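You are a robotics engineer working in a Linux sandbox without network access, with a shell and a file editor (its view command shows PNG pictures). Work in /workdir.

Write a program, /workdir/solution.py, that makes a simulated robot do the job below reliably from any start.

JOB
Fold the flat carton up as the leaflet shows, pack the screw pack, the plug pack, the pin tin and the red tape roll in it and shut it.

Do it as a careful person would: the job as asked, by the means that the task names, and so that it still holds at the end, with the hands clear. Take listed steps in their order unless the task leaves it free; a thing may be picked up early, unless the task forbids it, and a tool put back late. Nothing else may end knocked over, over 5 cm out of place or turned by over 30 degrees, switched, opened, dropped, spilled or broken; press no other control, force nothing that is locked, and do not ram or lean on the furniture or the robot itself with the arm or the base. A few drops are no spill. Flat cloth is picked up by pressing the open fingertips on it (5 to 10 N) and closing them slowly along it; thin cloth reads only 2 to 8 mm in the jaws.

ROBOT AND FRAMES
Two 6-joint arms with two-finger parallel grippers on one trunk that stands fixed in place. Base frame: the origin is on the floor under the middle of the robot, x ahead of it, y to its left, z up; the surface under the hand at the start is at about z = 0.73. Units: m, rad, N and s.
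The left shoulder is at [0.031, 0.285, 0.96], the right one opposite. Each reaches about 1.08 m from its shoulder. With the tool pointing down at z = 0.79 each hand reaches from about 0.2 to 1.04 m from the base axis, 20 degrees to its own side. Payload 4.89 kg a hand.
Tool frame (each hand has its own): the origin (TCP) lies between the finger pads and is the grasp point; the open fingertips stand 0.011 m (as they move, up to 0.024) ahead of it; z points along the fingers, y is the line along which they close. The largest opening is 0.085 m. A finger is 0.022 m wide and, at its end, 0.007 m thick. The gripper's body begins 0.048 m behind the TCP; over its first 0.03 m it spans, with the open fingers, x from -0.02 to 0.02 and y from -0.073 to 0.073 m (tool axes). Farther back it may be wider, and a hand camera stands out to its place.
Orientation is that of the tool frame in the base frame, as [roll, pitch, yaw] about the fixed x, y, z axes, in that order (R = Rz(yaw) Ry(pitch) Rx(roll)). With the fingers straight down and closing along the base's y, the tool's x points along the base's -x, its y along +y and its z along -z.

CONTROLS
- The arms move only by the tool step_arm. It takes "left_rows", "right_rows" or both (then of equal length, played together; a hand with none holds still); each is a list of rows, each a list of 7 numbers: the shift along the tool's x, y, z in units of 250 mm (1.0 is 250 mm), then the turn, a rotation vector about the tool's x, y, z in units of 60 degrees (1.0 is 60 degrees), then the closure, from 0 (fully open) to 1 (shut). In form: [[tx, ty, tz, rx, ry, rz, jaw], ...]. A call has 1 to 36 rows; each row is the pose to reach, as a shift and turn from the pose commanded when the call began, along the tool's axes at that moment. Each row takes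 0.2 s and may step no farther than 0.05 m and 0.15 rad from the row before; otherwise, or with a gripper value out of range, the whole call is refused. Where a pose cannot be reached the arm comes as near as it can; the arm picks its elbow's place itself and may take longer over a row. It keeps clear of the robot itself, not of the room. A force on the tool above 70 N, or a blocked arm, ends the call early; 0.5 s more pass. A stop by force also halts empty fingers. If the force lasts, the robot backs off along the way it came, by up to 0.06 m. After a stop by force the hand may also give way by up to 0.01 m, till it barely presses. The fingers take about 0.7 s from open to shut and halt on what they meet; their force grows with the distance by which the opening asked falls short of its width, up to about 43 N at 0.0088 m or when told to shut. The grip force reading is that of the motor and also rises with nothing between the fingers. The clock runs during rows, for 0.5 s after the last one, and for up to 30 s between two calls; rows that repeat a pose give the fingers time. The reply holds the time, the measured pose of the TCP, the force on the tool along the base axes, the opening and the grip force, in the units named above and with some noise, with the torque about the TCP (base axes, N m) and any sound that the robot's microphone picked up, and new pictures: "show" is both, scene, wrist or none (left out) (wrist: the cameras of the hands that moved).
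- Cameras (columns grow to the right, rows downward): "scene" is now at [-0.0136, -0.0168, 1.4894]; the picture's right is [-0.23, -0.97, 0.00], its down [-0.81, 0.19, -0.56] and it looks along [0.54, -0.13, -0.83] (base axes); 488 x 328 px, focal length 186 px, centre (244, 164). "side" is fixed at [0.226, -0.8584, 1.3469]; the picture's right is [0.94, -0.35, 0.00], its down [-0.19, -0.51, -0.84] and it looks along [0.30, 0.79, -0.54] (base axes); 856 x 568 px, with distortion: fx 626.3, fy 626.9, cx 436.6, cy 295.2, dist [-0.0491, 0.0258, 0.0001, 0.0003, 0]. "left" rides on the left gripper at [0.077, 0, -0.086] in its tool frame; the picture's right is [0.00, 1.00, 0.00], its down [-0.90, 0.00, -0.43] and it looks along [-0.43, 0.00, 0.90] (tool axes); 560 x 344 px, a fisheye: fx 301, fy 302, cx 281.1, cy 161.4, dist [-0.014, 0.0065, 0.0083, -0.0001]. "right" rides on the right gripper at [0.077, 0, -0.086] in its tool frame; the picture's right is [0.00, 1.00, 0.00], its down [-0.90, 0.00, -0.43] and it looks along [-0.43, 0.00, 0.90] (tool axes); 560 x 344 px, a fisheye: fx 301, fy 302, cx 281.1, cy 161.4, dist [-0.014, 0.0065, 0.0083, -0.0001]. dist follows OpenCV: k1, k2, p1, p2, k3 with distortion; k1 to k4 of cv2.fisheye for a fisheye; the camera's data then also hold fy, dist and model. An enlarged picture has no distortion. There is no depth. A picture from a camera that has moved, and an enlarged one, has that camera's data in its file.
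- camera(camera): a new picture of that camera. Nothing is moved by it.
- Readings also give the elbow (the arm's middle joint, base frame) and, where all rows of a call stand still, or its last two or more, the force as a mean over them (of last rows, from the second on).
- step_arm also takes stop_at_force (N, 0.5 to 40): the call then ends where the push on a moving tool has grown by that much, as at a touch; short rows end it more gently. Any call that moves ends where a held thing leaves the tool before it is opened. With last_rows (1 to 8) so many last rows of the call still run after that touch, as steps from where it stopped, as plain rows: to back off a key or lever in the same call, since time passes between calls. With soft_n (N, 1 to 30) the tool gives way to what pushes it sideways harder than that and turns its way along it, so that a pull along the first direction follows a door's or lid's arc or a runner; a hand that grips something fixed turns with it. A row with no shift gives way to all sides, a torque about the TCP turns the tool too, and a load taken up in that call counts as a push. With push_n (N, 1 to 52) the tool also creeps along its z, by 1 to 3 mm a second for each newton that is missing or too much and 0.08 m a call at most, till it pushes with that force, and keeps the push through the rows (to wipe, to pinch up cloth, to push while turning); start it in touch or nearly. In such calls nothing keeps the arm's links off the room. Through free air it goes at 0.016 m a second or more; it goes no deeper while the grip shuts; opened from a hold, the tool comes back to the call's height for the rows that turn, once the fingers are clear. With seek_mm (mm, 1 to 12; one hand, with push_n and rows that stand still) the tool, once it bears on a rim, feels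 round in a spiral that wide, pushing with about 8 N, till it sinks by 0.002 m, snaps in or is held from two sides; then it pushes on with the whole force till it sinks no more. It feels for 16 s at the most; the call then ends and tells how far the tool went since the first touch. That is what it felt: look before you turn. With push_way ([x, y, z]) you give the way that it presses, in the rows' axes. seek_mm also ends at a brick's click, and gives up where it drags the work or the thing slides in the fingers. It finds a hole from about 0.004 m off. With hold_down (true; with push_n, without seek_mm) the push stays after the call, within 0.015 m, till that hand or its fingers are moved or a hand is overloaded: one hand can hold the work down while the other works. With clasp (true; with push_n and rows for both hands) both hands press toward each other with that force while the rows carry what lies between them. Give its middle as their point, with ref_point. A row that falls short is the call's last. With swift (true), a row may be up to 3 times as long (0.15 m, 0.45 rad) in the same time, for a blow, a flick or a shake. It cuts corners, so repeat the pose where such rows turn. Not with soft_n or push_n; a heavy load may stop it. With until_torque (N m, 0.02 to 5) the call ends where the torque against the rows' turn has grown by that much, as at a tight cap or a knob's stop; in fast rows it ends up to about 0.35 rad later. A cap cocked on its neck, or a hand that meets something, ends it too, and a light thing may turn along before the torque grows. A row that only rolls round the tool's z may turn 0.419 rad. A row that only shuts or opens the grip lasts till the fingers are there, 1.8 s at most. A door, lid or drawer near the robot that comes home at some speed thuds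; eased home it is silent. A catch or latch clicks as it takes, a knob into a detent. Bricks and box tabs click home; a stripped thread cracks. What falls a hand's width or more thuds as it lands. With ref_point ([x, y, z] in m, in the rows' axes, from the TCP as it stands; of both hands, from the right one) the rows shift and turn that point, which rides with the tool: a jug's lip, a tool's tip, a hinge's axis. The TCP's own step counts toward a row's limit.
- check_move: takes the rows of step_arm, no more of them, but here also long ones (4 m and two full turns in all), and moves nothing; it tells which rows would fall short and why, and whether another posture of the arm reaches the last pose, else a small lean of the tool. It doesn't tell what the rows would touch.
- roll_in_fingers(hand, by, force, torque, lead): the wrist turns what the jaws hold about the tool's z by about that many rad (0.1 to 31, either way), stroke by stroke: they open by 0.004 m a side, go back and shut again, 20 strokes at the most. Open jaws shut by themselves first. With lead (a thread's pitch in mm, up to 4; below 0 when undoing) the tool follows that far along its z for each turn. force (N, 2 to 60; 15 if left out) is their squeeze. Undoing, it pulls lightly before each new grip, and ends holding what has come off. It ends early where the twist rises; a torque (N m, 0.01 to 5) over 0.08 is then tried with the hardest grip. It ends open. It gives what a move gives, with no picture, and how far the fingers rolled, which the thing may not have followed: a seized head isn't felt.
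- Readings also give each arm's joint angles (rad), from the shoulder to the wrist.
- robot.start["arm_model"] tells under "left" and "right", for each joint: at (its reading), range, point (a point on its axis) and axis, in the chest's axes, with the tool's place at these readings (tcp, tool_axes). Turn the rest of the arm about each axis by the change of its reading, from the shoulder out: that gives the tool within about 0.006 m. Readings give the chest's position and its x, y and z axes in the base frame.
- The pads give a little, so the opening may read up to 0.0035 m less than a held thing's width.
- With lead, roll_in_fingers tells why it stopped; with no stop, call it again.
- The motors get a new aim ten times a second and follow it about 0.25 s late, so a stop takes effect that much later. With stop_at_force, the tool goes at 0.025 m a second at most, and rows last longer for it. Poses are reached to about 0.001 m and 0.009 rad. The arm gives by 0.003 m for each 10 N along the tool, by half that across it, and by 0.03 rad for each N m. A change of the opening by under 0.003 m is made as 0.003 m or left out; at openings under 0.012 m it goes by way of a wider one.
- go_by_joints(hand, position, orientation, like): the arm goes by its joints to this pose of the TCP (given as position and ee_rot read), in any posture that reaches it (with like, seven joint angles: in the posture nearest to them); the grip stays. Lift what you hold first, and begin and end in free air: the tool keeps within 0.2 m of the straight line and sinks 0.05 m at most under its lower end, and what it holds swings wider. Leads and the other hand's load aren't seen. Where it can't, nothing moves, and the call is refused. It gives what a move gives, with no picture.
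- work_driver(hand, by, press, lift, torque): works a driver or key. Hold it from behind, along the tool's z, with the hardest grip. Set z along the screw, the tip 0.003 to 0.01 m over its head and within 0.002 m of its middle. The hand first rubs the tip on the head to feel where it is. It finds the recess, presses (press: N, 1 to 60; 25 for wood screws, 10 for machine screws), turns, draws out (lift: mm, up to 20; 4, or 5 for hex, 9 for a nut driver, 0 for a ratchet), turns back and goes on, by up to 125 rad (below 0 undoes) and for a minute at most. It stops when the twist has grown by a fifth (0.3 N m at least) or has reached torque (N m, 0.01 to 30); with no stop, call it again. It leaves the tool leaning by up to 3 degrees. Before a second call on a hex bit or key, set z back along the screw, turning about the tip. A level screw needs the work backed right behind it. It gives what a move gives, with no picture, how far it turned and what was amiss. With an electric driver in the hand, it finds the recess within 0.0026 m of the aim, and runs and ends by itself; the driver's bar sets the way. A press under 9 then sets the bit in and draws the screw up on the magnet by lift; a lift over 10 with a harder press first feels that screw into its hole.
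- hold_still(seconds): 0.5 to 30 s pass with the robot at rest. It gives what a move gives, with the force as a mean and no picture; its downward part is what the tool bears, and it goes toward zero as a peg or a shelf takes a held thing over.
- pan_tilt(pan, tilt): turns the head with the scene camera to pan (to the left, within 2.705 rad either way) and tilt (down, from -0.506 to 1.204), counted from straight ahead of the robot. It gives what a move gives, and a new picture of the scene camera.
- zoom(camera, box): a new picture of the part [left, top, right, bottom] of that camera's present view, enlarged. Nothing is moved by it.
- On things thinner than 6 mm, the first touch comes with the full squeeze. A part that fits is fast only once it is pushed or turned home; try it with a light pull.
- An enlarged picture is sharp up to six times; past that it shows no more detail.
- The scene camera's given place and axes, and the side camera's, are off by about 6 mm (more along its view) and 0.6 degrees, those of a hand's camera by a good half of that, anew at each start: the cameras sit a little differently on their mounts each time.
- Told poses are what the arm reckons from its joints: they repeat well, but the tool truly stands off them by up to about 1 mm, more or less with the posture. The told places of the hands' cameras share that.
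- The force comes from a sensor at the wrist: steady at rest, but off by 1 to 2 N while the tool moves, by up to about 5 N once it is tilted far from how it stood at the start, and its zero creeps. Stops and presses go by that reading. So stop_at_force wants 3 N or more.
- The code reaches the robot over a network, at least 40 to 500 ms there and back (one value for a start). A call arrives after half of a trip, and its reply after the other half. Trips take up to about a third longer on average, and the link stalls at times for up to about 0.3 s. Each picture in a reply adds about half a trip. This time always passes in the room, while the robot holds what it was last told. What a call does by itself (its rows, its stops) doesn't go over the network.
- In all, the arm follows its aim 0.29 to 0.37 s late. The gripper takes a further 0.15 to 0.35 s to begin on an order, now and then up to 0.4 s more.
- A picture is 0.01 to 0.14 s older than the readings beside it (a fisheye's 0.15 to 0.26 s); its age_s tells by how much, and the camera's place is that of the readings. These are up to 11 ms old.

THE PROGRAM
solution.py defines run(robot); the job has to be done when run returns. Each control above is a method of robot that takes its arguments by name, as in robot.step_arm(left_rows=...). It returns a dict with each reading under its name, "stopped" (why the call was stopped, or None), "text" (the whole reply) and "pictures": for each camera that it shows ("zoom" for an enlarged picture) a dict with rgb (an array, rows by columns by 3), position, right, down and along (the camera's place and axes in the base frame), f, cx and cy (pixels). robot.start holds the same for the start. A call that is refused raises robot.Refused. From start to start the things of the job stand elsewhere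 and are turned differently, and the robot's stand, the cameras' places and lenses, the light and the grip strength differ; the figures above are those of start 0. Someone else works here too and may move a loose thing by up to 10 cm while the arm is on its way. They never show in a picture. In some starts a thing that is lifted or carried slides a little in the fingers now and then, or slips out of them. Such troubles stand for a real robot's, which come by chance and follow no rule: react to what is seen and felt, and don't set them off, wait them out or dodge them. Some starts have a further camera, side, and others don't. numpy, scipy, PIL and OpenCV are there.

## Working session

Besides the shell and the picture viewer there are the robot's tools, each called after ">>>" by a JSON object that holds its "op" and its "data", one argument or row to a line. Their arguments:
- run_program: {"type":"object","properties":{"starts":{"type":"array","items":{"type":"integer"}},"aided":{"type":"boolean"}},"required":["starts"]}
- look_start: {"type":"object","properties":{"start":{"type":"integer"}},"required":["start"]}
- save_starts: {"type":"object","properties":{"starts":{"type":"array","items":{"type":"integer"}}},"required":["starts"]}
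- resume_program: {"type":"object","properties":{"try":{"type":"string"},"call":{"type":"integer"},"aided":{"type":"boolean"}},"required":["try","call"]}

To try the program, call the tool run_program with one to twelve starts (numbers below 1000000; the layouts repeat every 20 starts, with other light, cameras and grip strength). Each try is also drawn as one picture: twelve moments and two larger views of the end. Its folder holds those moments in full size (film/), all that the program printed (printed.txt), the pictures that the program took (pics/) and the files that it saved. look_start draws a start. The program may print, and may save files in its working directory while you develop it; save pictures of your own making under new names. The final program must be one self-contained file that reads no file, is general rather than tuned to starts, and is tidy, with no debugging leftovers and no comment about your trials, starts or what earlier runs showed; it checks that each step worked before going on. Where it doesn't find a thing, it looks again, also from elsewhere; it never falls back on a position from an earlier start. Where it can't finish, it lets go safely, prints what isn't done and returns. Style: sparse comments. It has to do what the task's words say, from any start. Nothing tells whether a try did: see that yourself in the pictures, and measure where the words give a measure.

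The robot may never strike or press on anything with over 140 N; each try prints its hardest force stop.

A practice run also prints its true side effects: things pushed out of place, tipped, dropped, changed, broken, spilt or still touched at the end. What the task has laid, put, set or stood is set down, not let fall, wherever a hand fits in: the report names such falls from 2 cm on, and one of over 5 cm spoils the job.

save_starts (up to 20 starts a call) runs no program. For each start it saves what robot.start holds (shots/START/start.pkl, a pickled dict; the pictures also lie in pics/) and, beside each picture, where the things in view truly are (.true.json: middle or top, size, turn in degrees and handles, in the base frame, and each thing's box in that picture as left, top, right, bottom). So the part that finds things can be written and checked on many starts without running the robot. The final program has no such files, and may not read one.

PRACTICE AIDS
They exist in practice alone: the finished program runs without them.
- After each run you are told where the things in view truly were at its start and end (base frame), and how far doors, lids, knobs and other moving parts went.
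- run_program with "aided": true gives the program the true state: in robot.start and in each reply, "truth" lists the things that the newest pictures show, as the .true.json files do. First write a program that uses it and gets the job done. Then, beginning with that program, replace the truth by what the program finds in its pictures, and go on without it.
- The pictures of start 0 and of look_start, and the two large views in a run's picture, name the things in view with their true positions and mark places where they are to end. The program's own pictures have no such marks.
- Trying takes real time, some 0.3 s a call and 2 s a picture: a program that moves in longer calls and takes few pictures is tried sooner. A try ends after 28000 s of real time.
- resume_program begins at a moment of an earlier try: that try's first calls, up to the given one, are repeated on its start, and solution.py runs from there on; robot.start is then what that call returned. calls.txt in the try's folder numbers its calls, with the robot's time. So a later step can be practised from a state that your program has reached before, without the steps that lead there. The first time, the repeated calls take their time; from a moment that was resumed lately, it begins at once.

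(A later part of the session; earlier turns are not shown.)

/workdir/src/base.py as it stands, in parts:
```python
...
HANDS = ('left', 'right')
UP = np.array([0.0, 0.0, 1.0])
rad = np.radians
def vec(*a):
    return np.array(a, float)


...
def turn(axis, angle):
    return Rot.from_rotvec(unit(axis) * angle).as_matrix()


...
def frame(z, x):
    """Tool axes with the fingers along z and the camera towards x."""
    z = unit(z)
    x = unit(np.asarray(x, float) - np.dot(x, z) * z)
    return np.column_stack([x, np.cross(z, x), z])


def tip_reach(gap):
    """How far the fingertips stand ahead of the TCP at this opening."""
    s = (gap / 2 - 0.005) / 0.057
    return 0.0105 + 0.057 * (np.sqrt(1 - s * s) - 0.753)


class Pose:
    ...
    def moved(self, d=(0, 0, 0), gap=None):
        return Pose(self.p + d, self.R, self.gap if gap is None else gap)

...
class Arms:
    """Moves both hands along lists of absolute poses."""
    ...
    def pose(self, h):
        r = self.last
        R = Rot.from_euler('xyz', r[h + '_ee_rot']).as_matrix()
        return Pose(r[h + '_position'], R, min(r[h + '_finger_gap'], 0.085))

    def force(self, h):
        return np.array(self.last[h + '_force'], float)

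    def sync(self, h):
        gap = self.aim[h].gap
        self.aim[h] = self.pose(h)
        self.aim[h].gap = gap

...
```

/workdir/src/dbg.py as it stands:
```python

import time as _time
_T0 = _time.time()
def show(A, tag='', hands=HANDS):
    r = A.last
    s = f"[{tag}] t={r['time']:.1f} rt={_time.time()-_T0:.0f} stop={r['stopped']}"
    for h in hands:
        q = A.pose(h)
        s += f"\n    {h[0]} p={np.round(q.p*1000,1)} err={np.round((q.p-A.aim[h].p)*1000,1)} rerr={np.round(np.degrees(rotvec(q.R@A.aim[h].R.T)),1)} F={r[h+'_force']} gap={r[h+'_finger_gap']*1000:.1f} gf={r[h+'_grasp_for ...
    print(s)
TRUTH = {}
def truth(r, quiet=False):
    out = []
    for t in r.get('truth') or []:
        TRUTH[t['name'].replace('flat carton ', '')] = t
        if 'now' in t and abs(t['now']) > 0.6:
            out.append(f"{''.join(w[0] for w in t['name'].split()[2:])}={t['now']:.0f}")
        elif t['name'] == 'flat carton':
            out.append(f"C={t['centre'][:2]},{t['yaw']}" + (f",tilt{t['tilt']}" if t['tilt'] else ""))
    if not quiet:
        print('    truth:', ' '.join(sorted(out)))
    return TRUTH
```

>>> {"op": "run_program", "data": {
  "starts": [0],
  "aided": true
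}}

```text
start 0: the program ran to its end; ended at 98 s after 40 calls; force stops 0; side effects: flat box is still touched; flat box right side is still touched; picture: runs/014_start0/film.png
truly, at the start (base frame, m): flat carton middle [0.435, -0.019, 0.743], turned 179.0 degrees; screw pack middle [0.62, 0.257, 0.749], turned -106.0 degrees; flat carton inside top [0.435, -0.021, 0.745], turned 179.0 degrees; plug pack middle [0.53, 0.293, 0.752], turned -166.0 degrees; pin tin middle [0.56, -0.468, 0.751], turned -23.0 degrees; red tape roll middle [0.435, -0.402, 0.751], turned -80.0 degrees; flat carton inner wall middle [0.438, 0.142, 0.743], turned to 0.0 degrees (shut 90.0, open 0.0); flat carton left front ear middle [0.549, 0.084, 0.743], turned to -0.0 degrees (shut 90.0, open 0.0); flat carton wall top middle [0.438, 0.114, 0.743], turned to 0.0 degrees (shut 90.0, open 0.0); flat carton left lid wing middle [0.532, -0.227, 0.743], turned to 0.0 degrees (shut 90.0, open 0.0); flat carton front wall middle [0.437, 0.085, 0.743], turned to -0.0 degrees (shut 90.0, open 0.0); flat carton left side middle [0.547, -0.021, 0.743], turned to 0.0 degrees (shut 90.0, open 0.0); flat carton lid flap middle [0.429, -0.317, 0.743], turned to 0.0 degrees (shut 90.0, open 0.0); flat carton leaflet middle [0.75, -0.027, 0.863], turned -88.0 degrees; flat carton right front ear middle [0.326, 0.088, 0.743], turned to -0.0 degrees (shut 90.0, open 0.0); flat carton left back ear middle [0.544, -0.125, 0.743], turned to 0.0 degrees (shut 90.0, open 0.0)
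truly, at the end (base frame, m): flat carton middle [0.437, -0.02, 0.743], turned 180.0 degrees; screw pack middle [0.621, 0.257, 0.749], turned -105.0 degrees; flat carton inside top [0.437, -0.021, 0.745], turned 180.0 degrees; plug pack middle [0.53, 0.293, 0.752], turned -166.0 degrees; pin tin middle [0.56, -0.468, 0.751], turned -22.0 degrees; red tape roll middle [0.435, -0.402, 0.751], turned -80.0 degrees; flat carton right side middle [0.352, -0.019, 0.769], turned to 94.3 degrees (shut 90.0, open 0.0); flat carton front wall middle [0.438, 0.085, 0.743], turned to 0.1 degrees (shut 90.0, open 0.0); flat carton right back ear middle [0.338, -0.119, 0.769], turned to -29.5 degrees (shut 90.0, open 0.0); flat carton wall top middle [0.438, 0.113, 0.744], turned to -0.0 degrees (shut 90.0, open 0.0); flat carton left side middle [0.549, -0.02, 0.743], turned to 0.1 degrees (shut 90.0, open 0.0); flat carton left front ear middle [0.549, 0.084, 0.744], turned to 0.0 degrees (shut 90.0, open 0.0); flat carton inner wall middle [0.438, 0.141, 0.744], turned to -0.0 degrees (shut 90.0, open 0.0); flat carton board middle [0.444, -0.091, 0.736], turned -91.0 degrees; flat carton right front ear middle [0.339, 0.082, 0.769], turned to -29.4 degrees (shut 90.0, open 0.0); flat carton back wall middle [0.436, -0.124, 0.744], turned to 0.1 degrees (shut 90.0, open 0.0)
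truly, parts that move: flat carton inner wall turns from 90 (shut) to 0 (open) degrees: 0 at the start, 0 to 0 on the way, -0 at the end; flat carton left front ear turns from 90 (shut) to 0 (open) degrees: -0 at the start, -0 to -0 on the way, 0 at the end; flat carton wall top turns from 90 (shut) to 0 (open) degrees: 0 at the start, 0 to 0 on the way, -0 at the end; flat carton left lid wing turns from 90 (shut) to 0 (open) degrees: 0 at the start, 0 to 0 on the way, 0 at the end; flat carton front wall turns from 90 (shut) to 0 (open) degrees: -0 at the start, -0 to 0.1 on the way, 0.1 at the end; flat carton left side turns from 90 (shut) to 0 (open) degrees: 0 at the start, 0 to 0.1 on the way, 0.1 at the end; flat carton lid flap turns from 90 (shut) to 0 (open) degrees: 0 at the start, 0 to 0 on the way, 0 at the end; flat carton right front ear turns from 90 (shut) to 0 (open) degrees: -0 at the start, -44.7 to -0 on the way, -29.4 at the end
    truth: C=[0.435, -0.019],179.0
mat th -2 r 52.9 Fr -0.1 Ft 0.0 L 0.0 [ 0.3 -1.3  0.4] stopped in row 14 (right hand): the force on the t
[hold] t=12.8 rt=12 stop=None
    l p=[455.4  26.1 771.3] err=[ 1.7  0.1 12.2] rerr=[-0.4 -0.5 -0. ] F=[-1.1, -1.0, 29.3] gap=0.0 gf=33.1
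in th -2 r 49.5 Fr 11.5 Ft -2.2 L 0.2 [-0.2 -1.1 28.9] 
lift th 50 r 47.7 Fr 15.5 Ft 4.8 L -0.7 [ 3.6  0.9 27.8] 
    truth: C=[0.437, -0.019],179.0 rs=50
off th 36 r 70.0 Fr 0.1 Ft 0.1 L -0.7 [ 3.   1.  28.1] 
    truth: C=[0.437, -0.019],179.0 rs=21
push70 th 60 r 40.1 Fr 3.3 Ft 3.5 L -0.7 [ 3.1  0.2 28.3] 
    truth: C=[0.437, -0.019],179.0 rs=68
    truth: C=[0.437, -0.019],179.0 rs=33
push90 th 86 r 37.8 Fr 2.4 Ft 3.2 L -0.7 [ 2.8  0.2 28.6] 
    truth: C=[0.437, -0.019],179.0 rs=89
    truth: C=[0.437, -0.019],179.0 rs=45
push105 th 101 r 37.3 Fr 0.7 Ft 4.6 L -0.6 [ 2.8 -0.2 28.4] 
    truth: C=[0.437, -0.019],179.0 rs=103
    truth: C=[0.437, -0.019],179.0 rs=52
push120 th 116 r 37.3 Fr 0.9 Ft 4.1 L -0.6 [ 2.8 -0.5 28.4] 
    truth: C=[0.437, -0.019],179.0 rs=117
    truth: C=[0.437, -0.019],179.0 rs=60
push135 th 131 r 37.1 Fr -1.4 Ft 3.9 L -0.6 [ 2.5 -0.3 28.5] 
    truth: C=[0.437, -0.02],179.0 rs=133
    truth: C=[0.437, -0.02],179.0 rs=70
push150 th 141 r 37.1 Fr -1.7 Ft 12.2 L -0.6 [ 3.1 -0.7 27.9] 
    truth: C=[0.437, -0.02],179.0 rbe=-16 rfe=-16 rs=142
    truth: C=[0.437, -0.02],180.0 rbe=-4 rfe=-4 rs=80
push165 th 150 r 37.4 Fr -1.0 Ft 23.1 L -0.6 [ 3.7 -0.7 27.5] 
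    truth: C=[0.437, -0.02],180.0 rbe=-45 rfe=-45 rs=152
    truth: C=[0.437, -0.02],180.0 rbe=-30 rfe=-30 rs=94
    truth: C=[0.437, -0.02],180.0 rbe=-30 rfe=-29 rs=94
```

```bash
cd /workdir
cat > src/fold.py <<'EOF'


MM = 0.001
X, Y, Z = np.eye(3)
HALF = 1.5 * MM
FINGER_W, FINGER_T = 11 * MM, 6.5 * MM


class Trouble(Exception):
    pass


def swing(d, n, deg):
    return d * np.cos(rad(deg)) + n * np.sin(rad(deg))


class Folder:
    def __init__(self, robot):
        self.robot = robot
        self.A = Arms(robot)

    def set_carton(self, c, yaw):
        self.c, self.C = np.array(c, float), turn(UP, yaw)
        self.front, self.back = HANDS if self.C[1, 1] < 0 else HANDS[::-1]
        self.near = X * -np.sign(self.C[0, 0])

    def at(self, p, R, gap=0.0, x=0.0, y=0.0):
        """The pose that puts a point of the fingertips' plane at p; p and R are in the carton's frame."""
        R = self.C @ R
        return Pose(self.c + self.C @ p - R @ vec(x, y, tip_reach(gap)), R, gap)

    def shift(self, h, d):
        return self.A.aim[h].moved(self.C @ d)

    def push(self, h):
        return -self.A.force(h) @ self.C

    def go(self, h, goals, step=0.03, **kw):
        why = self.A.go(h, goals, step, **kw)
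        if why and 'stop_at_force' not in kw:
            raise Trouble(why)
        return why

    def hold_over(self, h, p, lean=25):
        out = Y if h == self.back else -Y
        R = frame(swing(-Z, -out, lean), out)
        self.go(h, [self.at(p + 0.14 * Z + 0.05 * out, R), self.at(p + 0.015 * Z, R)])
        self.A.sync(h)
        self.go(h, self.at(p, R), step=0.002, stop_at_force=4)

    def press(self, h, depth=0.013):
        self.A.sync(h)
        self.go(h, self.A.aim[h].moved(-depth * UP + vec(-0.002, 0, 0)), step=0.003)

    def ease(self, h, depth=0.013):
        self.go(h, self.A.aim[h].moved(depth * UP - vec(-0.002, 0, 0)), step=0.004)

    def pry(self, h, holder, hinge, d, length, R, force, to=50):
        """Lifts a flat panel by pressing the side of the shut fingers on its edge."""
        A = self.A
        x = -FINGER_W * np.sign(R[:, 0] @ d)
        edge = hinge + length * d
        self.go(h, [self.at(edge + 0.004 * d + 0.10 * Z, R, x=x), self.at(edge + 0.004 * d + 0.008 * Z, R, x=x)])
        A.sync(h)
        self.go(h, self.at(edge + 0.004 * d - 0.004 * Z, R, x=x), step=0.001, stop_at_force=3)
        self.press(holder)
        self.go(h, [self.shift(h, 0.4 * MM * Z), self.shift(h, 0.4 * MM * Z - (4 * MM + force / 4000) * d)], step=0.5 * MM)
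        for _ in range(4):
            now = -self.push(h) @ d
            print('  preload', now, self.push(h))
            if now > 0.8 * force:
                break
            self.go(h, self.shift(h, -(force - now) / 3500 * d), step=0.5 * MM)
        a = A.aim[h]
        arc = [a.moved(self.C @ ((length - min(t, 8) * 0.3 * MM * force / 11) * swing(d, Z, t) - length * d))
               for t in (2, 5, 9, 14, *np.arange(20, to + 1, 6))]
        self.go(h, arc)
        print('  lifted', self.push(h))
        self.go(h, [self.shift(h, 0.006 * swing(d, Z, to)), self.shift(h, 0.006 * Z + 0.6 * length * d)], step=0.008)

    def raise_side(self, d):
        h, holder = self.front, self.back
        R = frame(-Z, self.near)
        self.pry(h, holder, 86.5 * MM * d + 0.02 * Y, d, 50 * MM, R, 11)
        self.snap()
        hinge = 86.5 * MM * d - 0.025 * Y
        x = -FINGER_W * np.sign(self.near @ d)

        def finger(t):
            if t <= 90:
                return self.at(hinge + 50 * MM * swing(d, Z, t) + HALF * np.sin(rad(t)) * d - 13 * MM * Z, R, x=x)
            return self.at(hinge + 37 * MM * swing(d, Z, t) - HALF * swing(d, Z, t + 90), R, x=x)
        self.go(h, [finger(20).moved(self.C @ (0.008 * d + 0.02 * Z)), finger(20).moved(self.C @ (0.008 * d))], step=0.015)
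        self.go(h, [finger(t) for t in range(20, 133, 4)], step=0.005)
        print('  over', self.push(h))
        self.side_test(finger)
        self.go(h, [finger(t) for t in range(130, 59, -10)] + [finger(60).moved(0.06 * UP)], step=0.015)
        self.ease(holder)

    def fold_ear(self, h, d, out, to=155):
        """Swings the ear of side d, which points along out, into the box."""
        R = frame(-Z, self.near)
        hinge = 93 * MM * d + 75.5 * MM * out + 30 * MM * Z

        def finger(t, r=42 * MM):
            n = swing(out, -d, t + 90)
            back = HALF + FINGER_W * abs(n[0]) + 8 * MM * abs(n[1])
            return self.at(hinge + r * swing(out, -d, t) - back * n, R)
        start = self.at(hinge + 42 * MM * out + 0.035 * d, R)
        self.go(h, [start.moved(0.06 * UP), start])
        self.go(h, [finger(t) for t in range(0, to + 1, 5)], step=0.008)
        print('  ear', self.push(h))
        self.snap()
        self.go(h, [finger(t) for t in range(to, 64, -10)] + [finger(60).moved(0.06 * UP)], step=0.015)
EOF
cat > src/aid.py <<'EOF'


class Aid(Folder):
    def snap(self, box=[250,200,490,400], cam='side'):
        T = truth(self.robot.zoom(camera=cam, box=box))
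        self.from_truth()
    def from_truth(self):
        t = TRUTH['flat carton']
        self.set_carton((*t['centre'][:2], 0.7435), rad(t['yaw']))
    def side_test(self, finger): pass
EOF
cat > exp.py <<'EOF'
def run(robot):
    J = Aid(robot); A=J.A
    truth(robot.start); J.from_truth()
    J.hold_over(J.back, 0.03*Y)
    def t1(finger):
        J.snap(); robot.hold_still(seconds=20); A.last=robot.hold_still(seconds=1); print(J.push(J.front))
    def t2(finger):
        J.snap()
        for i in range(3):
            J.go(J.front,[finger(t) for t in range(130,59,-10)]+[finger(t) for t in range(60,133,6)])
    J.side_test=t1
    J.raise_side(J.near); J.snap()
    J.side_test=t2
    J.raise_side(-J.near); J.snap()
    J.press(J.back,0.008)
    J.fold_ear(J.front,-J.near,-Y); J.snap()
    J.fold_ear(J.front,J.near,-Y,to=170); J.snap()
    J.go(J.front, J.shift(J.front, -0.15*Y+0.05*Z)); J.snap()
EOF
cat > b.sh <<'EOF'
cat src/base.py src/dbg.py src/fold.py src/aid.py exp.py > solution.py
EOF
sh b.sh
```

```text
(no output)
```

>>> {"op": "run_program", "data": {
  "starts": [0],
  "aided": true
}}

```text
start 0: the program ran to its end; ended at 143 s after 49 calls; force stops 0; side effects: flat box is still touched; picture: runs/015_start0/film.png
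truly, at the start (base frame, m): flat carton middle [0.435, -0.019, 0.743], turned 179.0 degrees; screw pack middle [0.62, 0.257, 0.749], turned -106.0 degrees; flat carton inside top [0.435, -0.021, 0.745], turned 179.0 degrees; plug pack middle [0.53, 0.293, 0.752], turned -166.0 degrees; pin tin middle [0.56, -0.468, 0.751], turned -23.0 degrees; red tape roll middle [0.435, -0.402, 0.751], turned -80.0 degrees; flat carton inner wall middle [0.438, 0.142, 0.743], turned to 0.0 degrees (shut 90.0, open 0.0); flat carton left front ear middle [0.549, 0.084, 0.743], turned to -0.0 degrees (shut 90.0, open 0.0); flat carton wall top middle [0.438, 0.114, 0.743], turned to 0.0 degrees (shut 90.0, open 0.0); flat carton left lid wing middle [0.532, -0.227, 0.743], turned to 0.0 degrees (shut 90.0, open 0.0); flat carton front wall middle [0.437, 0.085, 0.743], turned to -0.0 degrees (shut 90.0, open 0.0); flat carton left side middle [0.547, -0.021, 0.743], turned to 0.0 degrees (shut 90.0, open 0.0); flat carton lid flap middle [0.429, -0.317, 0.743], turned to 0.0 degrees (shut 90.0, open 0.0); flat carton leaflet middle [0.75, -0.027, 0.863], turned -88.0 degrees; flat carton right front ear middle [0.326, 0.088, 0.743], turned to -0.0 degrees (shut 90.0, open 0.0); flat carton left back ear middle [0.544, -0.125, 0.743], turned to 0.0 degrees (shut 90.0, open 0.0)
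truly, at the end (base frame, m): flat carton middle [0.435, -0.019, 0.743], turned 179.0 degrees; screw pack middle [0.621, 0.257, 0.749], turned -104.0 degrees; flat carton inside top [0.435, -0.02, 0.745], turned 179.0 degrees; plug pack middle [0.53, 0.294, 0.752], turned -166.0 degrees; pin tin middle [0.56, -0.468, 0.751], turned -23.0 degrees; red tape roll middle [0.435, -0.402, 0.751], turned -80.0 degrees; flat carton board middle [0.444, -0.091, 0.736], turned -91.0 degrees; flat carton back wall middle [0.433, -0.123, 0.743], turned to 0.2 degrees (shut 90.0, open 0.0); flat carton right side middle [0.339, -0.016, 0.767], turned to 67.3 degrees (shut 90.0, open 0.0); flat carton left side middle [0.532, -0.021, 0.767], turned to 66.7 degrees (shut 90.0, open 0.0); flat carton right back ear middle [0.337, -0.12, 0.766], turned to 0.1 degrees (shut 90.0, open 0.0); flat carton left back ear middle [0.529, -0.125, 0.766], turned to 0.1 degrees (shut 90.0, open 0.0); flat carton right front ear middle [0.368, 0.06, 0.778], turned to 87.7 degrees (shut 90.0, open 0.0); flat carton left front ear middle [0.507, 0.062, 0.778], turned to 77.6 degrees (shut 90.0, open 0.0); flat carton front wall middle [0.438, 0.086, 0.744], turned to 0.0 degrees (shut 90.0, open 0.0); flat carton lid middle [0.431, -0.222, 0.744], turned to -0.2 degrees (shut 90.0, open 0.0)
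truly, parts that move: flat carton inner wall turns from 90 (shut) to 0 (open) degrees: 0 at the start, 0 to 0 on the way, -0 at the end; flat carton left front ear turns from 90 (shut) to 0 (open) degrees: -0 at the start, -0 to 148.6 on the way, 77.6 at the end; flat carton wall top turns from 90 (shut) to 0 (open) degrees: 0 at the start, 0 to 0 on the way, -0 at the end; flat carton left lid wing turns from 90 (shut) to 0 (open) degrees: 0 at the start, 0 to 0 on the way, 0 at the end; flat carton front wall turns from 90 (shut) to 0 (open) degrees: -0 at the start, -0 to -0 on the way, 0 at the end; flat carton left side turns from 90 (shut) to 0 (open) degrees: 0 at the start, 0 to 129.6 on the way, 66.7 at the end; flat carton lid flap turns from 90 (shut) to 0 (open) degrees: 0 at the start, 0 to 0 on the way, 0 at the end; flat carton right front ear turns from 90 (shut) to 0 (open) degrees: -0 at the start, -0 to 162.5 on the way, 87.7 at the end
    truth: C=[0.435, -0.019],179.0
  preload 7.502348194960392 [-7.50234819  0.06907649 -0.3       ]
  preload 10.465241226911273 [-10.46524123  -2.08296089  -1.1       ]
  lifted [-12.82946483   1.57633505  -8.9       ]
    truth: C=[0.436, -0.019],179.0 rs=22
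  over [-3.4012274   0.04064659 -1.4       ]
    truth: C=[0.436, -0.019],179.0 rs=130
[-2.51009068  0.5562776  -1.3       ]
    truth: C=[0.436, -0.019],179.0 rs=77
  preload 5.674698493379235 [5.67469849 1.49926549 0.6       ]
  preload 10.703606060104574 [10.70360606 -0.11321356  1.        ]
  lifted [ 9.46539353  2.06550848 -4.8       ]
    truth: C=[0.435, -0.018],179.0 ls=22 rs=77
  over [ 1.98224298  1.03475251 -3.4       ]
    truth: C=[0.436, -0.018],179.0 ls=129 rs=77
    truth: C=[0.436, -0.018],179.0 ls=73 rs=77
  ear [-0.90858913  0.48421668  0.3       ]
    truth: C=[0.435, -0.018],179.0 lfe=148 ls=67 rs=77
    truth: C=[0.435, -0.019],179.0 lfe=78 ls=67 rs=77
  ear [1.19632675 0.22091243 0.3       ]
    truth: C=[0.435, -0.019],179.0 lfe=78 ls=67 rfe=162 rs=67
    truth: C=[0.435, -0.019],179.0 ls=67 rfe=88 rs=67
    truth: C=[0.435, -0.019],179.0 lfe=78 ls=67 rfe=88 rs=67
```

```bash
cd /workdir; cat >> src/fold.py <<'EOF'

    def raise_front(self):
        h, holder = self.front, self.back
        hinge = -79 * MM * Y
        self.pry(h, holder, hinge, -Y, 104.5 * MM, frame(-Z, -Y), 7, to=50)
        self.snap()
        R, gap = frame(-Z, self.near), 45 * MM
        inner = np.sign(R[1, 1])

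        def finger(s, z, gap):
            return self.at(hinge + s * MM * Y + z * MM * Z, R, gap, y=inner * gap / 2)

        def lifting(t):
            s, z = -104 * np.cos(rad(t)), 104 * np.sin(rad(t))
            return finger(s - 12 - 1.5 * np.sin(rad(t)), z - 15, gap)
        self.go(h, [lifting(18).moved(self.C @ (-0.01 * Y + 0.04 * Z)), lifting(18).moved(self.C @ (-0.01 * Y))], step=0.015)
        self.go(h, [lifting(t) for t in range(18, 91, 4)], step=0.01)
        print('  up', self.push(h))
        self.snap()

        def rolling(t, r=36):
            s = 7 * np.sin(rad(t / 2)) + r * np.sin(rad(t)) - 1.5 * np.cos(rad(t))
            z = 50 + 7 * np.cos(rad(t / 2)) + r * np.cos(rad(t)) + 1.5 * np.sin(rad(t))
            if t < 90:
                return finger(s - 6 * np.cos(rad(t)), z + 5 * np.sin(rad(2 * t)) * 0, gap)
            return finger(s, z, min(gap, (s + 2) * MM) if t > 110 else gap)
        for a, b in ((0, 45), (45, 90), (90, 120), (120, 150), (150, 165), (165, 180)):
            self.go(h, [rolling(t) for t in np.linspace(a, b, 10)], step=0.01)
            print('  roll', b, self.push(h), self.A.last[h + '_finger_gap'], self.A.last[h + '_grasp_force'], self.A.last['text'].splitlines()[-1][:80])
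            self.snap()
EOF
cat > exp.py <<'EOF'
def run(robot):
    J = Aid(robot); A=J.A
    J.snap()
    A.aim['left'].gap=A.aim['right'].gap=0
    A.sync(J.back); J.go(J.back, J.shift(J.back,0.01*Z))
    J.hold_over(J.back, 0.03*Y)
    J.raise_front()
    h=J.front
    J.go(h,[A.aim[h].moved(gap=0.03)]*3); J.snap()
    J.go(h,J.shift(h,0.1*Z)); J.snap()
EOF
sh b.sh
```

```text
(no output)
```

>>> {"op": "resume_program", "data": {
  "try": "015_start0",
  "call": 49,
  "aided": true
}}

```text
start 0: the program ran to its end; ended at 200 s after 30 calls; force stops 0; side effects: flat box is still touched; picture: runs/016_start0/film.png
truly, at the start (base frame, m): flat carton middle [0.435, -0.019, 0.743], turned 179.0 degrees; screw pack middle [0.62, 0.257, 0.749], turned -106.0 degrees; flat carton inside top [0.435, -0.021, 0.745], turned 179.0 degrees; plug pack middle [0.53, 0.293, 0.752], turned -166.0 degrees; pin tin middle [0.56, -0.468, 0.751], turned -23.0 degrees; red tape roll middle [0.435, -0.402, 0.751], turned -80.0 degrees; flat carton inner wall middle [0.438, 0.142, 0.743], turned to 0.0 degrees (shut 90.0, open 0.0); flat carton left front ear middle [0.549, 0.084, 0.743], turned to -0.0 degrees (shut 90.0, open 0.0); flat carton wall top middle [0.438, 0.114, 0.743], turned to 0.0 degrees (shut 90.0, open 0.0); flat carton left lid wing middle [0.532, -0.227, 0.743], turned to 0.0 degrees (shut 90.0, open 0.0); flat carton front wall middle [0.437, 0.085, 0.743], turned to -0.0 degrees (shut 90.0, open 0.0); flat carton left side middle [0.547, -0.021, 0.743], turned to 0.0 degrees (shut 90.0, open 0.0); flat carton lid flap middle [0.429, -0.317, 0.743], turned to 0.0 degrees (shut 90.0, open 0.0); flat carton leaflet middle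 [0.75, -0.027, 0.863], turned -88.0 degrees; flat carton right front ear middle [0.326, 0.088, 0.743], turned to -0.0 degrees (shut 90.0, open 0.0); flat carton left back ear middle [0.544, -0.125, 0.743], turned to 0.0 degrees (shut 90.0, open 0.0)
truly, at the end (base frame, m): flat carton middle [0.435, -0.018, 0.743], turned 179.0 degrees; screw pack middle [0.622, 0.257, 0.749], turned -104.0 degrees; flat carton inside top [0.435, -0.02, 0.745], turned 179.0 degrees; plug pack middle [0.53, 0.294, 0.752], turned -166.0 degrees; pin tin middle [0.56, -0.468, 0.751], turned -23.0 degrees; red tape roll middle [0.435, -0.402, 0.751], turned -80.0 degrees; flat carton board middle [0.444, -0.091, 0.736], turned -91.0 degrees; flat carton back wall middle [0.433, -0.123, 0.743], turned to 0.2 degrees (shut 90.0, open 0.0); flat carton right side middle [0.339, -0.016, 0.767], turned to 67.3 degrees (shut 90.0, open 0.0); flat carton left side middle [0.532, -0.02, 0.767], turned to 66.7 degrees (shut 90.0, open 0.0); flat carton right back ear middle [0.337, -0.12, 0.766], turned to 0.1 degrees (shut 90.0, open 0.0); flat carton left back ear middle [0.529, -0.124, 0.766], turned to 0.1 degrees (shut 90.0, open 0.0); flat carton right front ear middle [0.368, 0.06, 0.778], turned to 87.6 degrees (shut 90.0, open 0.0); flat carton left front ear middle [0.507, 0.062, 0.778], turned to 77.5 degrees (shut 90.0, open 0.0); flat carton front wall middle [0.437, 0.086, 0.744], turned to 0.2 degrees (shut 90.0, open 0.0); flat carton wall top middle [0.438, 0.114, 0.744], turned to -0.3 degrees (shut 90.0, open 0.0)
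truly, parts that move: flat carton inner wall turns from 90 (shut) to 0 (open) degrees: 0 at the start, -0.1 to 0 on the way, -0.1 at the end; flat carton left front ear turns from 90 (shut) to 0 (open) degrees: -0 at the start, -0 to 148.6 on the way, 77.5 at the end; flat carton wall top turns from 90 (shut) to 0 (open) degrees: 0 at the start, -0.3 to 0 on the way, -0.3 at the end; flat carton left lid wing turns from 90 (shut) to 0 (open) degrees: 0 at the start, 0 to 0 on the way, 0 at the end; flat carton front wall turns from 90 (shut) to 0 (open) degrees: -0 at the start, -0 to 0.2 on the way, 0.2 at the end; flat carton left side turns from 90 (shut) to 0 (open) degrees: 0 at the start, 0 to 129.6 on the way, 66.7 at the end; flat carton lid flap turns from 90 (shut) to 0 (open) degrees: 0 at the start, 0 to 0 on the way, 0 at the end; flat carton right front ear turns from 90 (shut) to 0 (open) degrees: -0 at the start, -0 to 162.5 on the way, 87.6 at the end
    truth: C=[0.435, -0.019],179.0 lfe=78 ls=67 rfe=88 rs=67
  preload 6.021774299306817 [1.19508757 6.0217743  0.1       ]
  lifted [-0.09474905 -0.30169955  0.8       ]
    truth: C=[0.435, -0.019],179.0 lfe=78 ls=67 rfe=88 rs=67
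  up [-0.08951333 -0.60165386  0.4       ]
    truth: C=[0.435, -0.019],179.0 lfe=78 ls=67 rfe=88 rs=67
  roll 45 [0.49817861 0.10871097 0.9       ] 0.0449 0.0 head pan, tilt: [-0.229, 0.977]
    truth: C=[0.435, -0.019],179.0 lfe=78 ls=67 rfe=88 rs=67
  roll 90 [0.49817861 0.10871097 0.3       ] 0.0449 0.1 head pan, tilt: [-0.229, 0.977]
    truth: C=[0.435, -0.018],179.0 lfe=78 ls=67 rfe=88 rs=67
  roll 120 [ 0.0087262  -0.49992385  0.2       ] 0.0409 0.0 head pan, tilt: [-0.229, 0.977]
    truth: C=[0.435, -0.018],179.0 lfe=78 ls=67 rfe=88 rs=67
  roll 150 [-0.29471859 -0.30519003  0.3       ] 0.0297 0.1 head pan, tilt: [-0.229, 0.977]
    truth: C=[0.435, -0.018],179.0 lfe=78 ls=67 rfe=88 rs=67
  roll 165 [ 0.30344479 -0.19473382  0.3       ] 0.0195 0.1 head pan, tilt: [-0.229, 0.977]
    truth: C=[0.435, -0.018],179.0 lfe=78 ls=67 rfe=88 rs=67
  roll 180 [ 0.50515957 -0.29122811  0.7       ] 0.0109 0.1 head pan, tilt: [-0.229, 0.977]
    truth: C=[0.435, -0.018],179.0 lfe=78 ls=67 rfe=88 rs=67
    truth: C=[0.435, -0.018],179.0 lfe=78 ls=67 rfe=88 rs=67
    truth: C=[0.435, -0.018],179.0 lfe=78 ls=67 rfe=88 rs=67
```

```bash
cd /workdir; cat runs/016_start0/calls.txt | sed -n 48,60p; cat > exp.py <<'EOF'
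def run(robot):
    J = Aid(robot); A=J.A
    J.snap(box=[290,230,450,330])
    A.aim['left'].gap=A.aim['right'].gap=0
    h=J.front
    def st(tag):
        q=A.pose(h); print(tag,np.round((q.p-0.0245*UP-J.c)@J.C*1000,1),np.round(J.push(h),1))
    st('now')
    J.go(h,J.shift(h,0.0015*Y)); st('pre')
    for dz in (0.001,0.001,0.002,0.002,0.004,0.005,0.005):
        J.go(h,J.shift(h,dz*Z+0.0002*Y),step=0.001); st('up')
    J.snap(box=[290,230,450,330])
EOF
sh b.sh
```

```text
48 142.9 s step_arm
49 143.0 s zoom
50 143.3 s zoom
51 144.4 s step_arm
52 147.1 s step_arm
53 148.6 s step_arm
54 152.8 s step_arm
55 156.0 s step_arm
56 157.8 s step_arm
57 161.2 s step_arm
58 164.0 s step_arm
59 166.5 s step_arm
60 166.7 s zoom
```

>>> {"op": "resume_program", "data": {
  "try": "016_start0",
  "call": 57,
  "aided": true
}}

```text
start 0: the program ran to its end; ended at 174 s after 10 calls; force stops 0; side effects: flat box is still touched; flat box inner is still touched; picture: runs/017_start0/film.png
truly, at the start (base frame, m): flat carton middle [0.435, -0.019, 0.743], turned 179.0 degrees; screw pack middle [0.62, 0.257, 0.749], turned -106.0 degrees; flat carton inside top [0.435, -0.021, 0.745], turned 179.0 degrees; plug pack middle [0.53, 0.293, 0.752], turned -166.0 degrees; pin tin middle [0.56, -0.468, 0.751], turned -23.0 degrees; red tape roll middle [0.435, -0.402, 0.751], turned -80.0 degrees; flat carton inner wall middle [0.438, 0.142, 0.743], turned to 0.0 degrees (shut 90.0, open 0.0); flat carton left front ear middle [0.549, 0.084, 0.743], turned to -0.0 degrees (shut 90.0, open 0.0); flat carton wall top middle [0.438, 0.114, 0.743], turned to 0.0 degrees (shut 90.0, open 0.0); flat carton left lid wing middle [0.532, -0.227, 0.743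], turned to 0.0 degrees (shut 90.0, open 0.0); flat carton front wall middle [0.437, 0.085, 0.743], turned to -0.0 degrees (shut 90.0, open 0.0); flat carton left side middle [0.547, -0.021, 0.743], turned to 0.0 degrees (shut 90.0, open 0.0); flat carton lid flap middle [0.429, -0.317, 0.743], turned to 0.0 degrees (shut 90.0, open 0.0); flat carton leaflet middle [0.75, -0.027, 0.863], turned -88.0 degrees; flat carton right front ear middle [0.326, 0.088, 0.743], turned to -0.0 degrees (shut 90.0, open 0.0); flat carton left back ear middle [0.544, -0.125, 0.743], turned to 0.0 degrees (shut 90.0, open 0.0)
truly, at the end (base frame, m): flat carton middle [0.435, -0.019, 0.743], turned 179.0 degrees; screw pack middle [0.622, 0.257, 0.749], turned -104.0 degrees; flat carton inside top [0.435, -0.021, 0.745], turned 179.0 degrees; plug pack middle [0.53, 0.293, 0.752], turned -166.0 degrees; pin tin middle [0.56, -0.468, 0.751], turned -23.0 degrees; red tape roll middle [0.435, -0.402, 0.751], turned -80.0 degrees; flat carton inner wall middle [0.439, 0.14, 0.757], turned to 4.2 degrees (shut 90.0, open 0.0); flat carton board middle [0.444, -0.091, 0.736], turned -91.0 degrees; flat carton back wall middle [0.433, -0.124, 0.743], turned to 0.2 degrees (shut 90.0, open 0.0); flat carton wall top middle [0.438, 0.113, 0.75], turned to 4.8 degrees (shut 90.0, open 0.0); flat carton front wall middle [0.437, 0.085, 0.746], turned to 6.3 degrees (shut 90.0, open 0.0); flat carton right side middle [0.339, -0.017, 0.767], turned to 67.3 degrees (shut 90.0, open 0.0); flat carton left side middle [0.532, -0.022, 0.767], turned to 66.7 degrees (shut 90.0, open 0.0); flat carton right back ear middle [0.337, -0.121, 0.766], turned to 0.1 degrees (shut 90.0, open 0.0);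 flat carton left back ear middle [0.529, -0.125, 0.766], turned to 0.1 degrees (shut 90.0, open 0.0); flat carton left front ear middle [0.507, 0.061, 0.778], turned to 77.5 degrees (shut 90.0, open 0.0)
truly, parts that move: flat carton inner wall turns from 90 (shut) to 0 (open) degrees: 0 at the start, 0 to 4.2 on the way, 4.2 at the end; flat carton left front ear turns from 90 (shut) to 0 (open) degrees: -0 at the start, -0 to 77.6 on the way, 77.5 at the end; flat carton wall top turns from 90 (shut) to 0 (open) degrees: 0 at the start, 0 to 4.8 on the way, 4.8 at the end; flat carton left lid wing turns from 90 (shut) to 0 (open) degrees: 0 at the start, 0 to 0 on the way, 0 at the end; flat carton front wall turns from 90 (shut) to 0 (open) degrees: -0 at the start, -0 to 6.3 on the way, 6.3 at the end; flat carton left side turns from 90 (shut) to 0 (open) degrees: 0 at the start, 0 to 66.7 on the way, 66.7 at the end; flat carton lid flap turns from 90 (shut) to 0 (open) degrees: 0 at the start, 0 to 0 on the way, 0 at the end; flat carton right front ear turns from 90 (shut) to 0 (open) degrees: -0 at the start, -0 to 87.7 on the way, 87.7 at the end
    truth: C=[0.435, -0.019],179.0 lfe=78 ls=67 rs=67
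now [  -0.2 -194.8   -0.9] [1.2 6.  0.1]
pre [  -0.2 -194.6   -1.2] [-1.   9.6 -2.4]
up [  -0.2 -194.2    0. ] [-0.4  9.2  0.2]
up [-1.000e-01 -1.942e+02  8.000e-01] [0.  9.  0.1]
up [  -0.  -193.9    2.3] [0.3 9.  0.4]
up [   0.2 -193.6    4.8] [1.3 9.5 0.4]
up [-1.000e-01 -1.931e+02  8.600e+00] [1.  8.6 0.3]
up [-1.000e-01 -1.925e+02  1.340e+01] [0.7 5.5 0.5]
up [ 1.000e-01 -1.916e+02  1.870e+01] [0.7 6.  0.7]
    truth: C=[0.435, -0.019],179.0 fw=6 iw=4 lfe=78 ls=67 rs=67 wt=5
```

```bash
cd /workdir; python3 - <<'EOF'
s=open('src/fold.py').read()
s=s.replace("def pry(self, h, holder, hinge, d, length, R, force, to=50):","def pry(self, h, holder, hinge, d, length, R, force, to=50, bow=0.0):")
s=s.replace("(length - min(t, 8) * 0.3 * MM * force / 11)","(length - min(t, 8) * 0.3 * MM - bow * min(t / 20, 1) ** 2)")
s=s.replace("for t in (2, 5, 9, 14, *np.arange(20, to + 1, 6))]","for t in (1, 3, 6, 10, 15, *np.arange(20, to + 1, 6))]")
s=s.replace("frame(-Z, -Y), 7, to=50)","frame(-Z, -Y), 10, to=50, bow=1.5 * MM)")
s=s.replace("        self.snap()\n        R, gap","        self.snap()\n        assert TRUTH['front wall']['now'] > 8\n        R, gap")
s=s.replace(", self.A.last['text'].splitlines()[-1][:80])",", [l for l in self.A.last['text'].splitlines() if 'sound' in l or 'click' in l])")
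open('src/fold.py','w').write(s)
EOF
cat > exp.py <<'EOF'
def run(robot):
    J = Aid(robot); A=J.A
    J.snap()
    A.aim['left'].gap=A.aim['right'].gap=0
    A.sync(J.back); J.go(J.back, J.shift(J.back,0.01*Z))
    J.hold_over(J.back, 0.03*Y)
    J.raise_front()
    h=J.front
    J.go(h,[A.aim[h].moved(gap=0.03)]*3); J.snap()
    J.go(h,J.shift(h,0.1*Z)); J.snap()
EOF
sh b.sh
```

```text
(no output)
```

>>> {"op": "resume_program", "data": {
  "try": "015_start0",
  "call": 49,
  "aided": true
}}

```text
start 0: the program crashed; ended at 168 s after 12 calls; force stops 0; side effects: flat box is still touched; picture: runs/018_start0/film.png
truly, at the start (base frame, m): flat carton middle [0.435, -0.019, 0.743], turned 179.0 degrees; screw pack middle [0.62, 0.257, 0.749], turned -106.0 degrees; flat carton inside top [0.435, -0.021, 0.745], turned 179.0 degrees; plug pack middle [0.53, 0.293, 0.752], turned -166.0 degrees; pin tin middle [0.56, -0.468, 0.751], turned -23.0 degrees; red tape roll middle [0.435, -0.402, 0.751], turned -80.0 degrees; flat carton inner wall middle [0.438, 0.142, 0.743], turned to 0.0 degrees (shut 90.0, open 0.0); flat carton left front ear middle [0.549, 0.084, 0.743], turned to -0.0 degrees (shut 90.0, open 0.0); flat carton wall top middle [0.438, 0.114, 0.743], turned to 0.0 degrees (shut 90.0, open 0.0); flat carton left lid wing middle [0.532, -0.227, 0.743], turned to 0.0 degrees (shut 90.0, open 0.0); flat carton front wall middle [0.437, 0.085, 0.743], turned to -0.0 degrees (shut 90.0, open 0.0); flat carton left side middle [0.547, -0.021, 0.743], turned to 0.0 degrees (shut 90.0, open 0.0); flat carton lid flap middle [0.429, -0.317, 0.743], turned to 0.0 degrees (shut 90.0, open 0.0); flat carton leaflet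 middle [0.75, -0.027, 0.863], turned -88.0 degrees; flat carton right front ear middle [0.326, 0.088, 0.743], turned to -0.0 degrees (shut 90.0, open 0.0); flat carton left back ear middle [0.544, -0.125, 0.743], turned to 0.0 degrees (shut 90.0, open 0.0)
truly, at the end (base frame, m): flat carton middle [0.435, -0.019, 0.743], turned 179.0 degrees; screw pack middle [0.622, 0.257, 0.749], turned -104.0 degrees; flat carton inside top [0.435, -0.021, 0.745], turned 179.0 degrees; plug pack middle [0.53, 0.293, 0.752], turned -166.0 degrees; pin tin middle [0.56, -0.468, 0.751], turned -23.0 degrees; red tape roll middle [0.435, -0.402, 0.751], turned -80.0 degrees; flat carton board middle [0.444, -0.091, 0.736], turned -91.0 degrees; flat carton back wall middle [0.433, -0.123, 0.743], turned to 0.2 degrees (shut 90.0, open 0.0); flat carton right side middle [0.339, -0.017, 0.767], turned to 67.3 degrees (shut 90.0, open 0.0); flat carton left side middle [0.532, -0.021, 0.767], turned to 66.7 degrees (shut 90.0, open 0.0); flat carton right back ear middle [0.337, -0.121, 0.766], turned to 0.1 degrees (shut 90.0, open 0.0); flat carton left back ear middle [0.529, -0.125, 0.766], turned to 0.1 degrees (shut 90.0, open 0.0); flat carton inner wall middle [0.439, 0.141, 0.745], turned to -1.6 degrees (shut 90.0, open 0.0); flat carton wall top middle [0.438, 0.114, 0.744], turned to 3.9 degrees (shut 90.0, open 0.0); flat carton right front ear middle [0.368, 0.059, 0.778], turned to 87.7 degrees (shut 90.0, open 0.0); flat carton left front ear middle [0.507, 0.061, 0.778], turned to 77.5 degrees (shut 90.0, open 0.0)
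truly, parts that move: flat carton inner wall turns from 90 (shut) to 0 (open) degrees: 0 at the start, -1.6 to 0 on the way, -1.6 at the end; flat carton left front ear turns from 90 (shut) to 0 (open) degrees: -0 at the start, -0 to 77.6 on the way, 77.5 at the end; flat carton wall top turns from 90 (shut) to 0 (open) degrees: 0 at the start, 0 to 3.9 on the way, 3.9 at the end; flat carton left lid wing turns from 90 (shut) to 0 (open) degrees: 0 at the start, 0 to 0 on the way, 0 at the end; flat carton front wall turns from 90 (shut) to 0 (open) degrees: -0 at the start, -0 to -0 on the way, -0 at the end; flat carton left side turns from 90 (shut) to 0 (open) degrees: 0 at the start, 0 to 66.7 on the way, 66.7 at the end; flat carton lid flap turns from 90 (shut) to 0 (open) degrees: 0 at the start, 0 to 0 on the way, 0 at the end; flat carton right front ear turns from 90 (shut) to 0 (open) degrees: -0 at the start, -0 to 87.7 on the way, 87.7 at the end
    truth: C=[0.435, -0.019],179.0 lfe=78 ls=67 rfe=88 rs=67
  preload 6.293804757554081 [-0.40990447  6.29380476  0.2       ]
  preload 9.103849747854348 [0.14113741 9.10384975 0.1       ]
  lifted [ 0.40692004 -0.39295812  1.        ]
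    truth: C=[0.435, -0.019],179.0 iw=-2 lfe=78 ls=67 rfe=88 rs=67 wt=4
Traceback (most recent call last):
  File "solution.py", line 288, in run
    J.raise_front()
    ~~~~~~~~~~~~~^^
  File "solution.py", line 247, in raise_front
    assert TRUTH['front wall']['now'] > 8
           ^^^^^^^^^^^^^^^^^^^^^^^^^^^^^^
AssertionError
```

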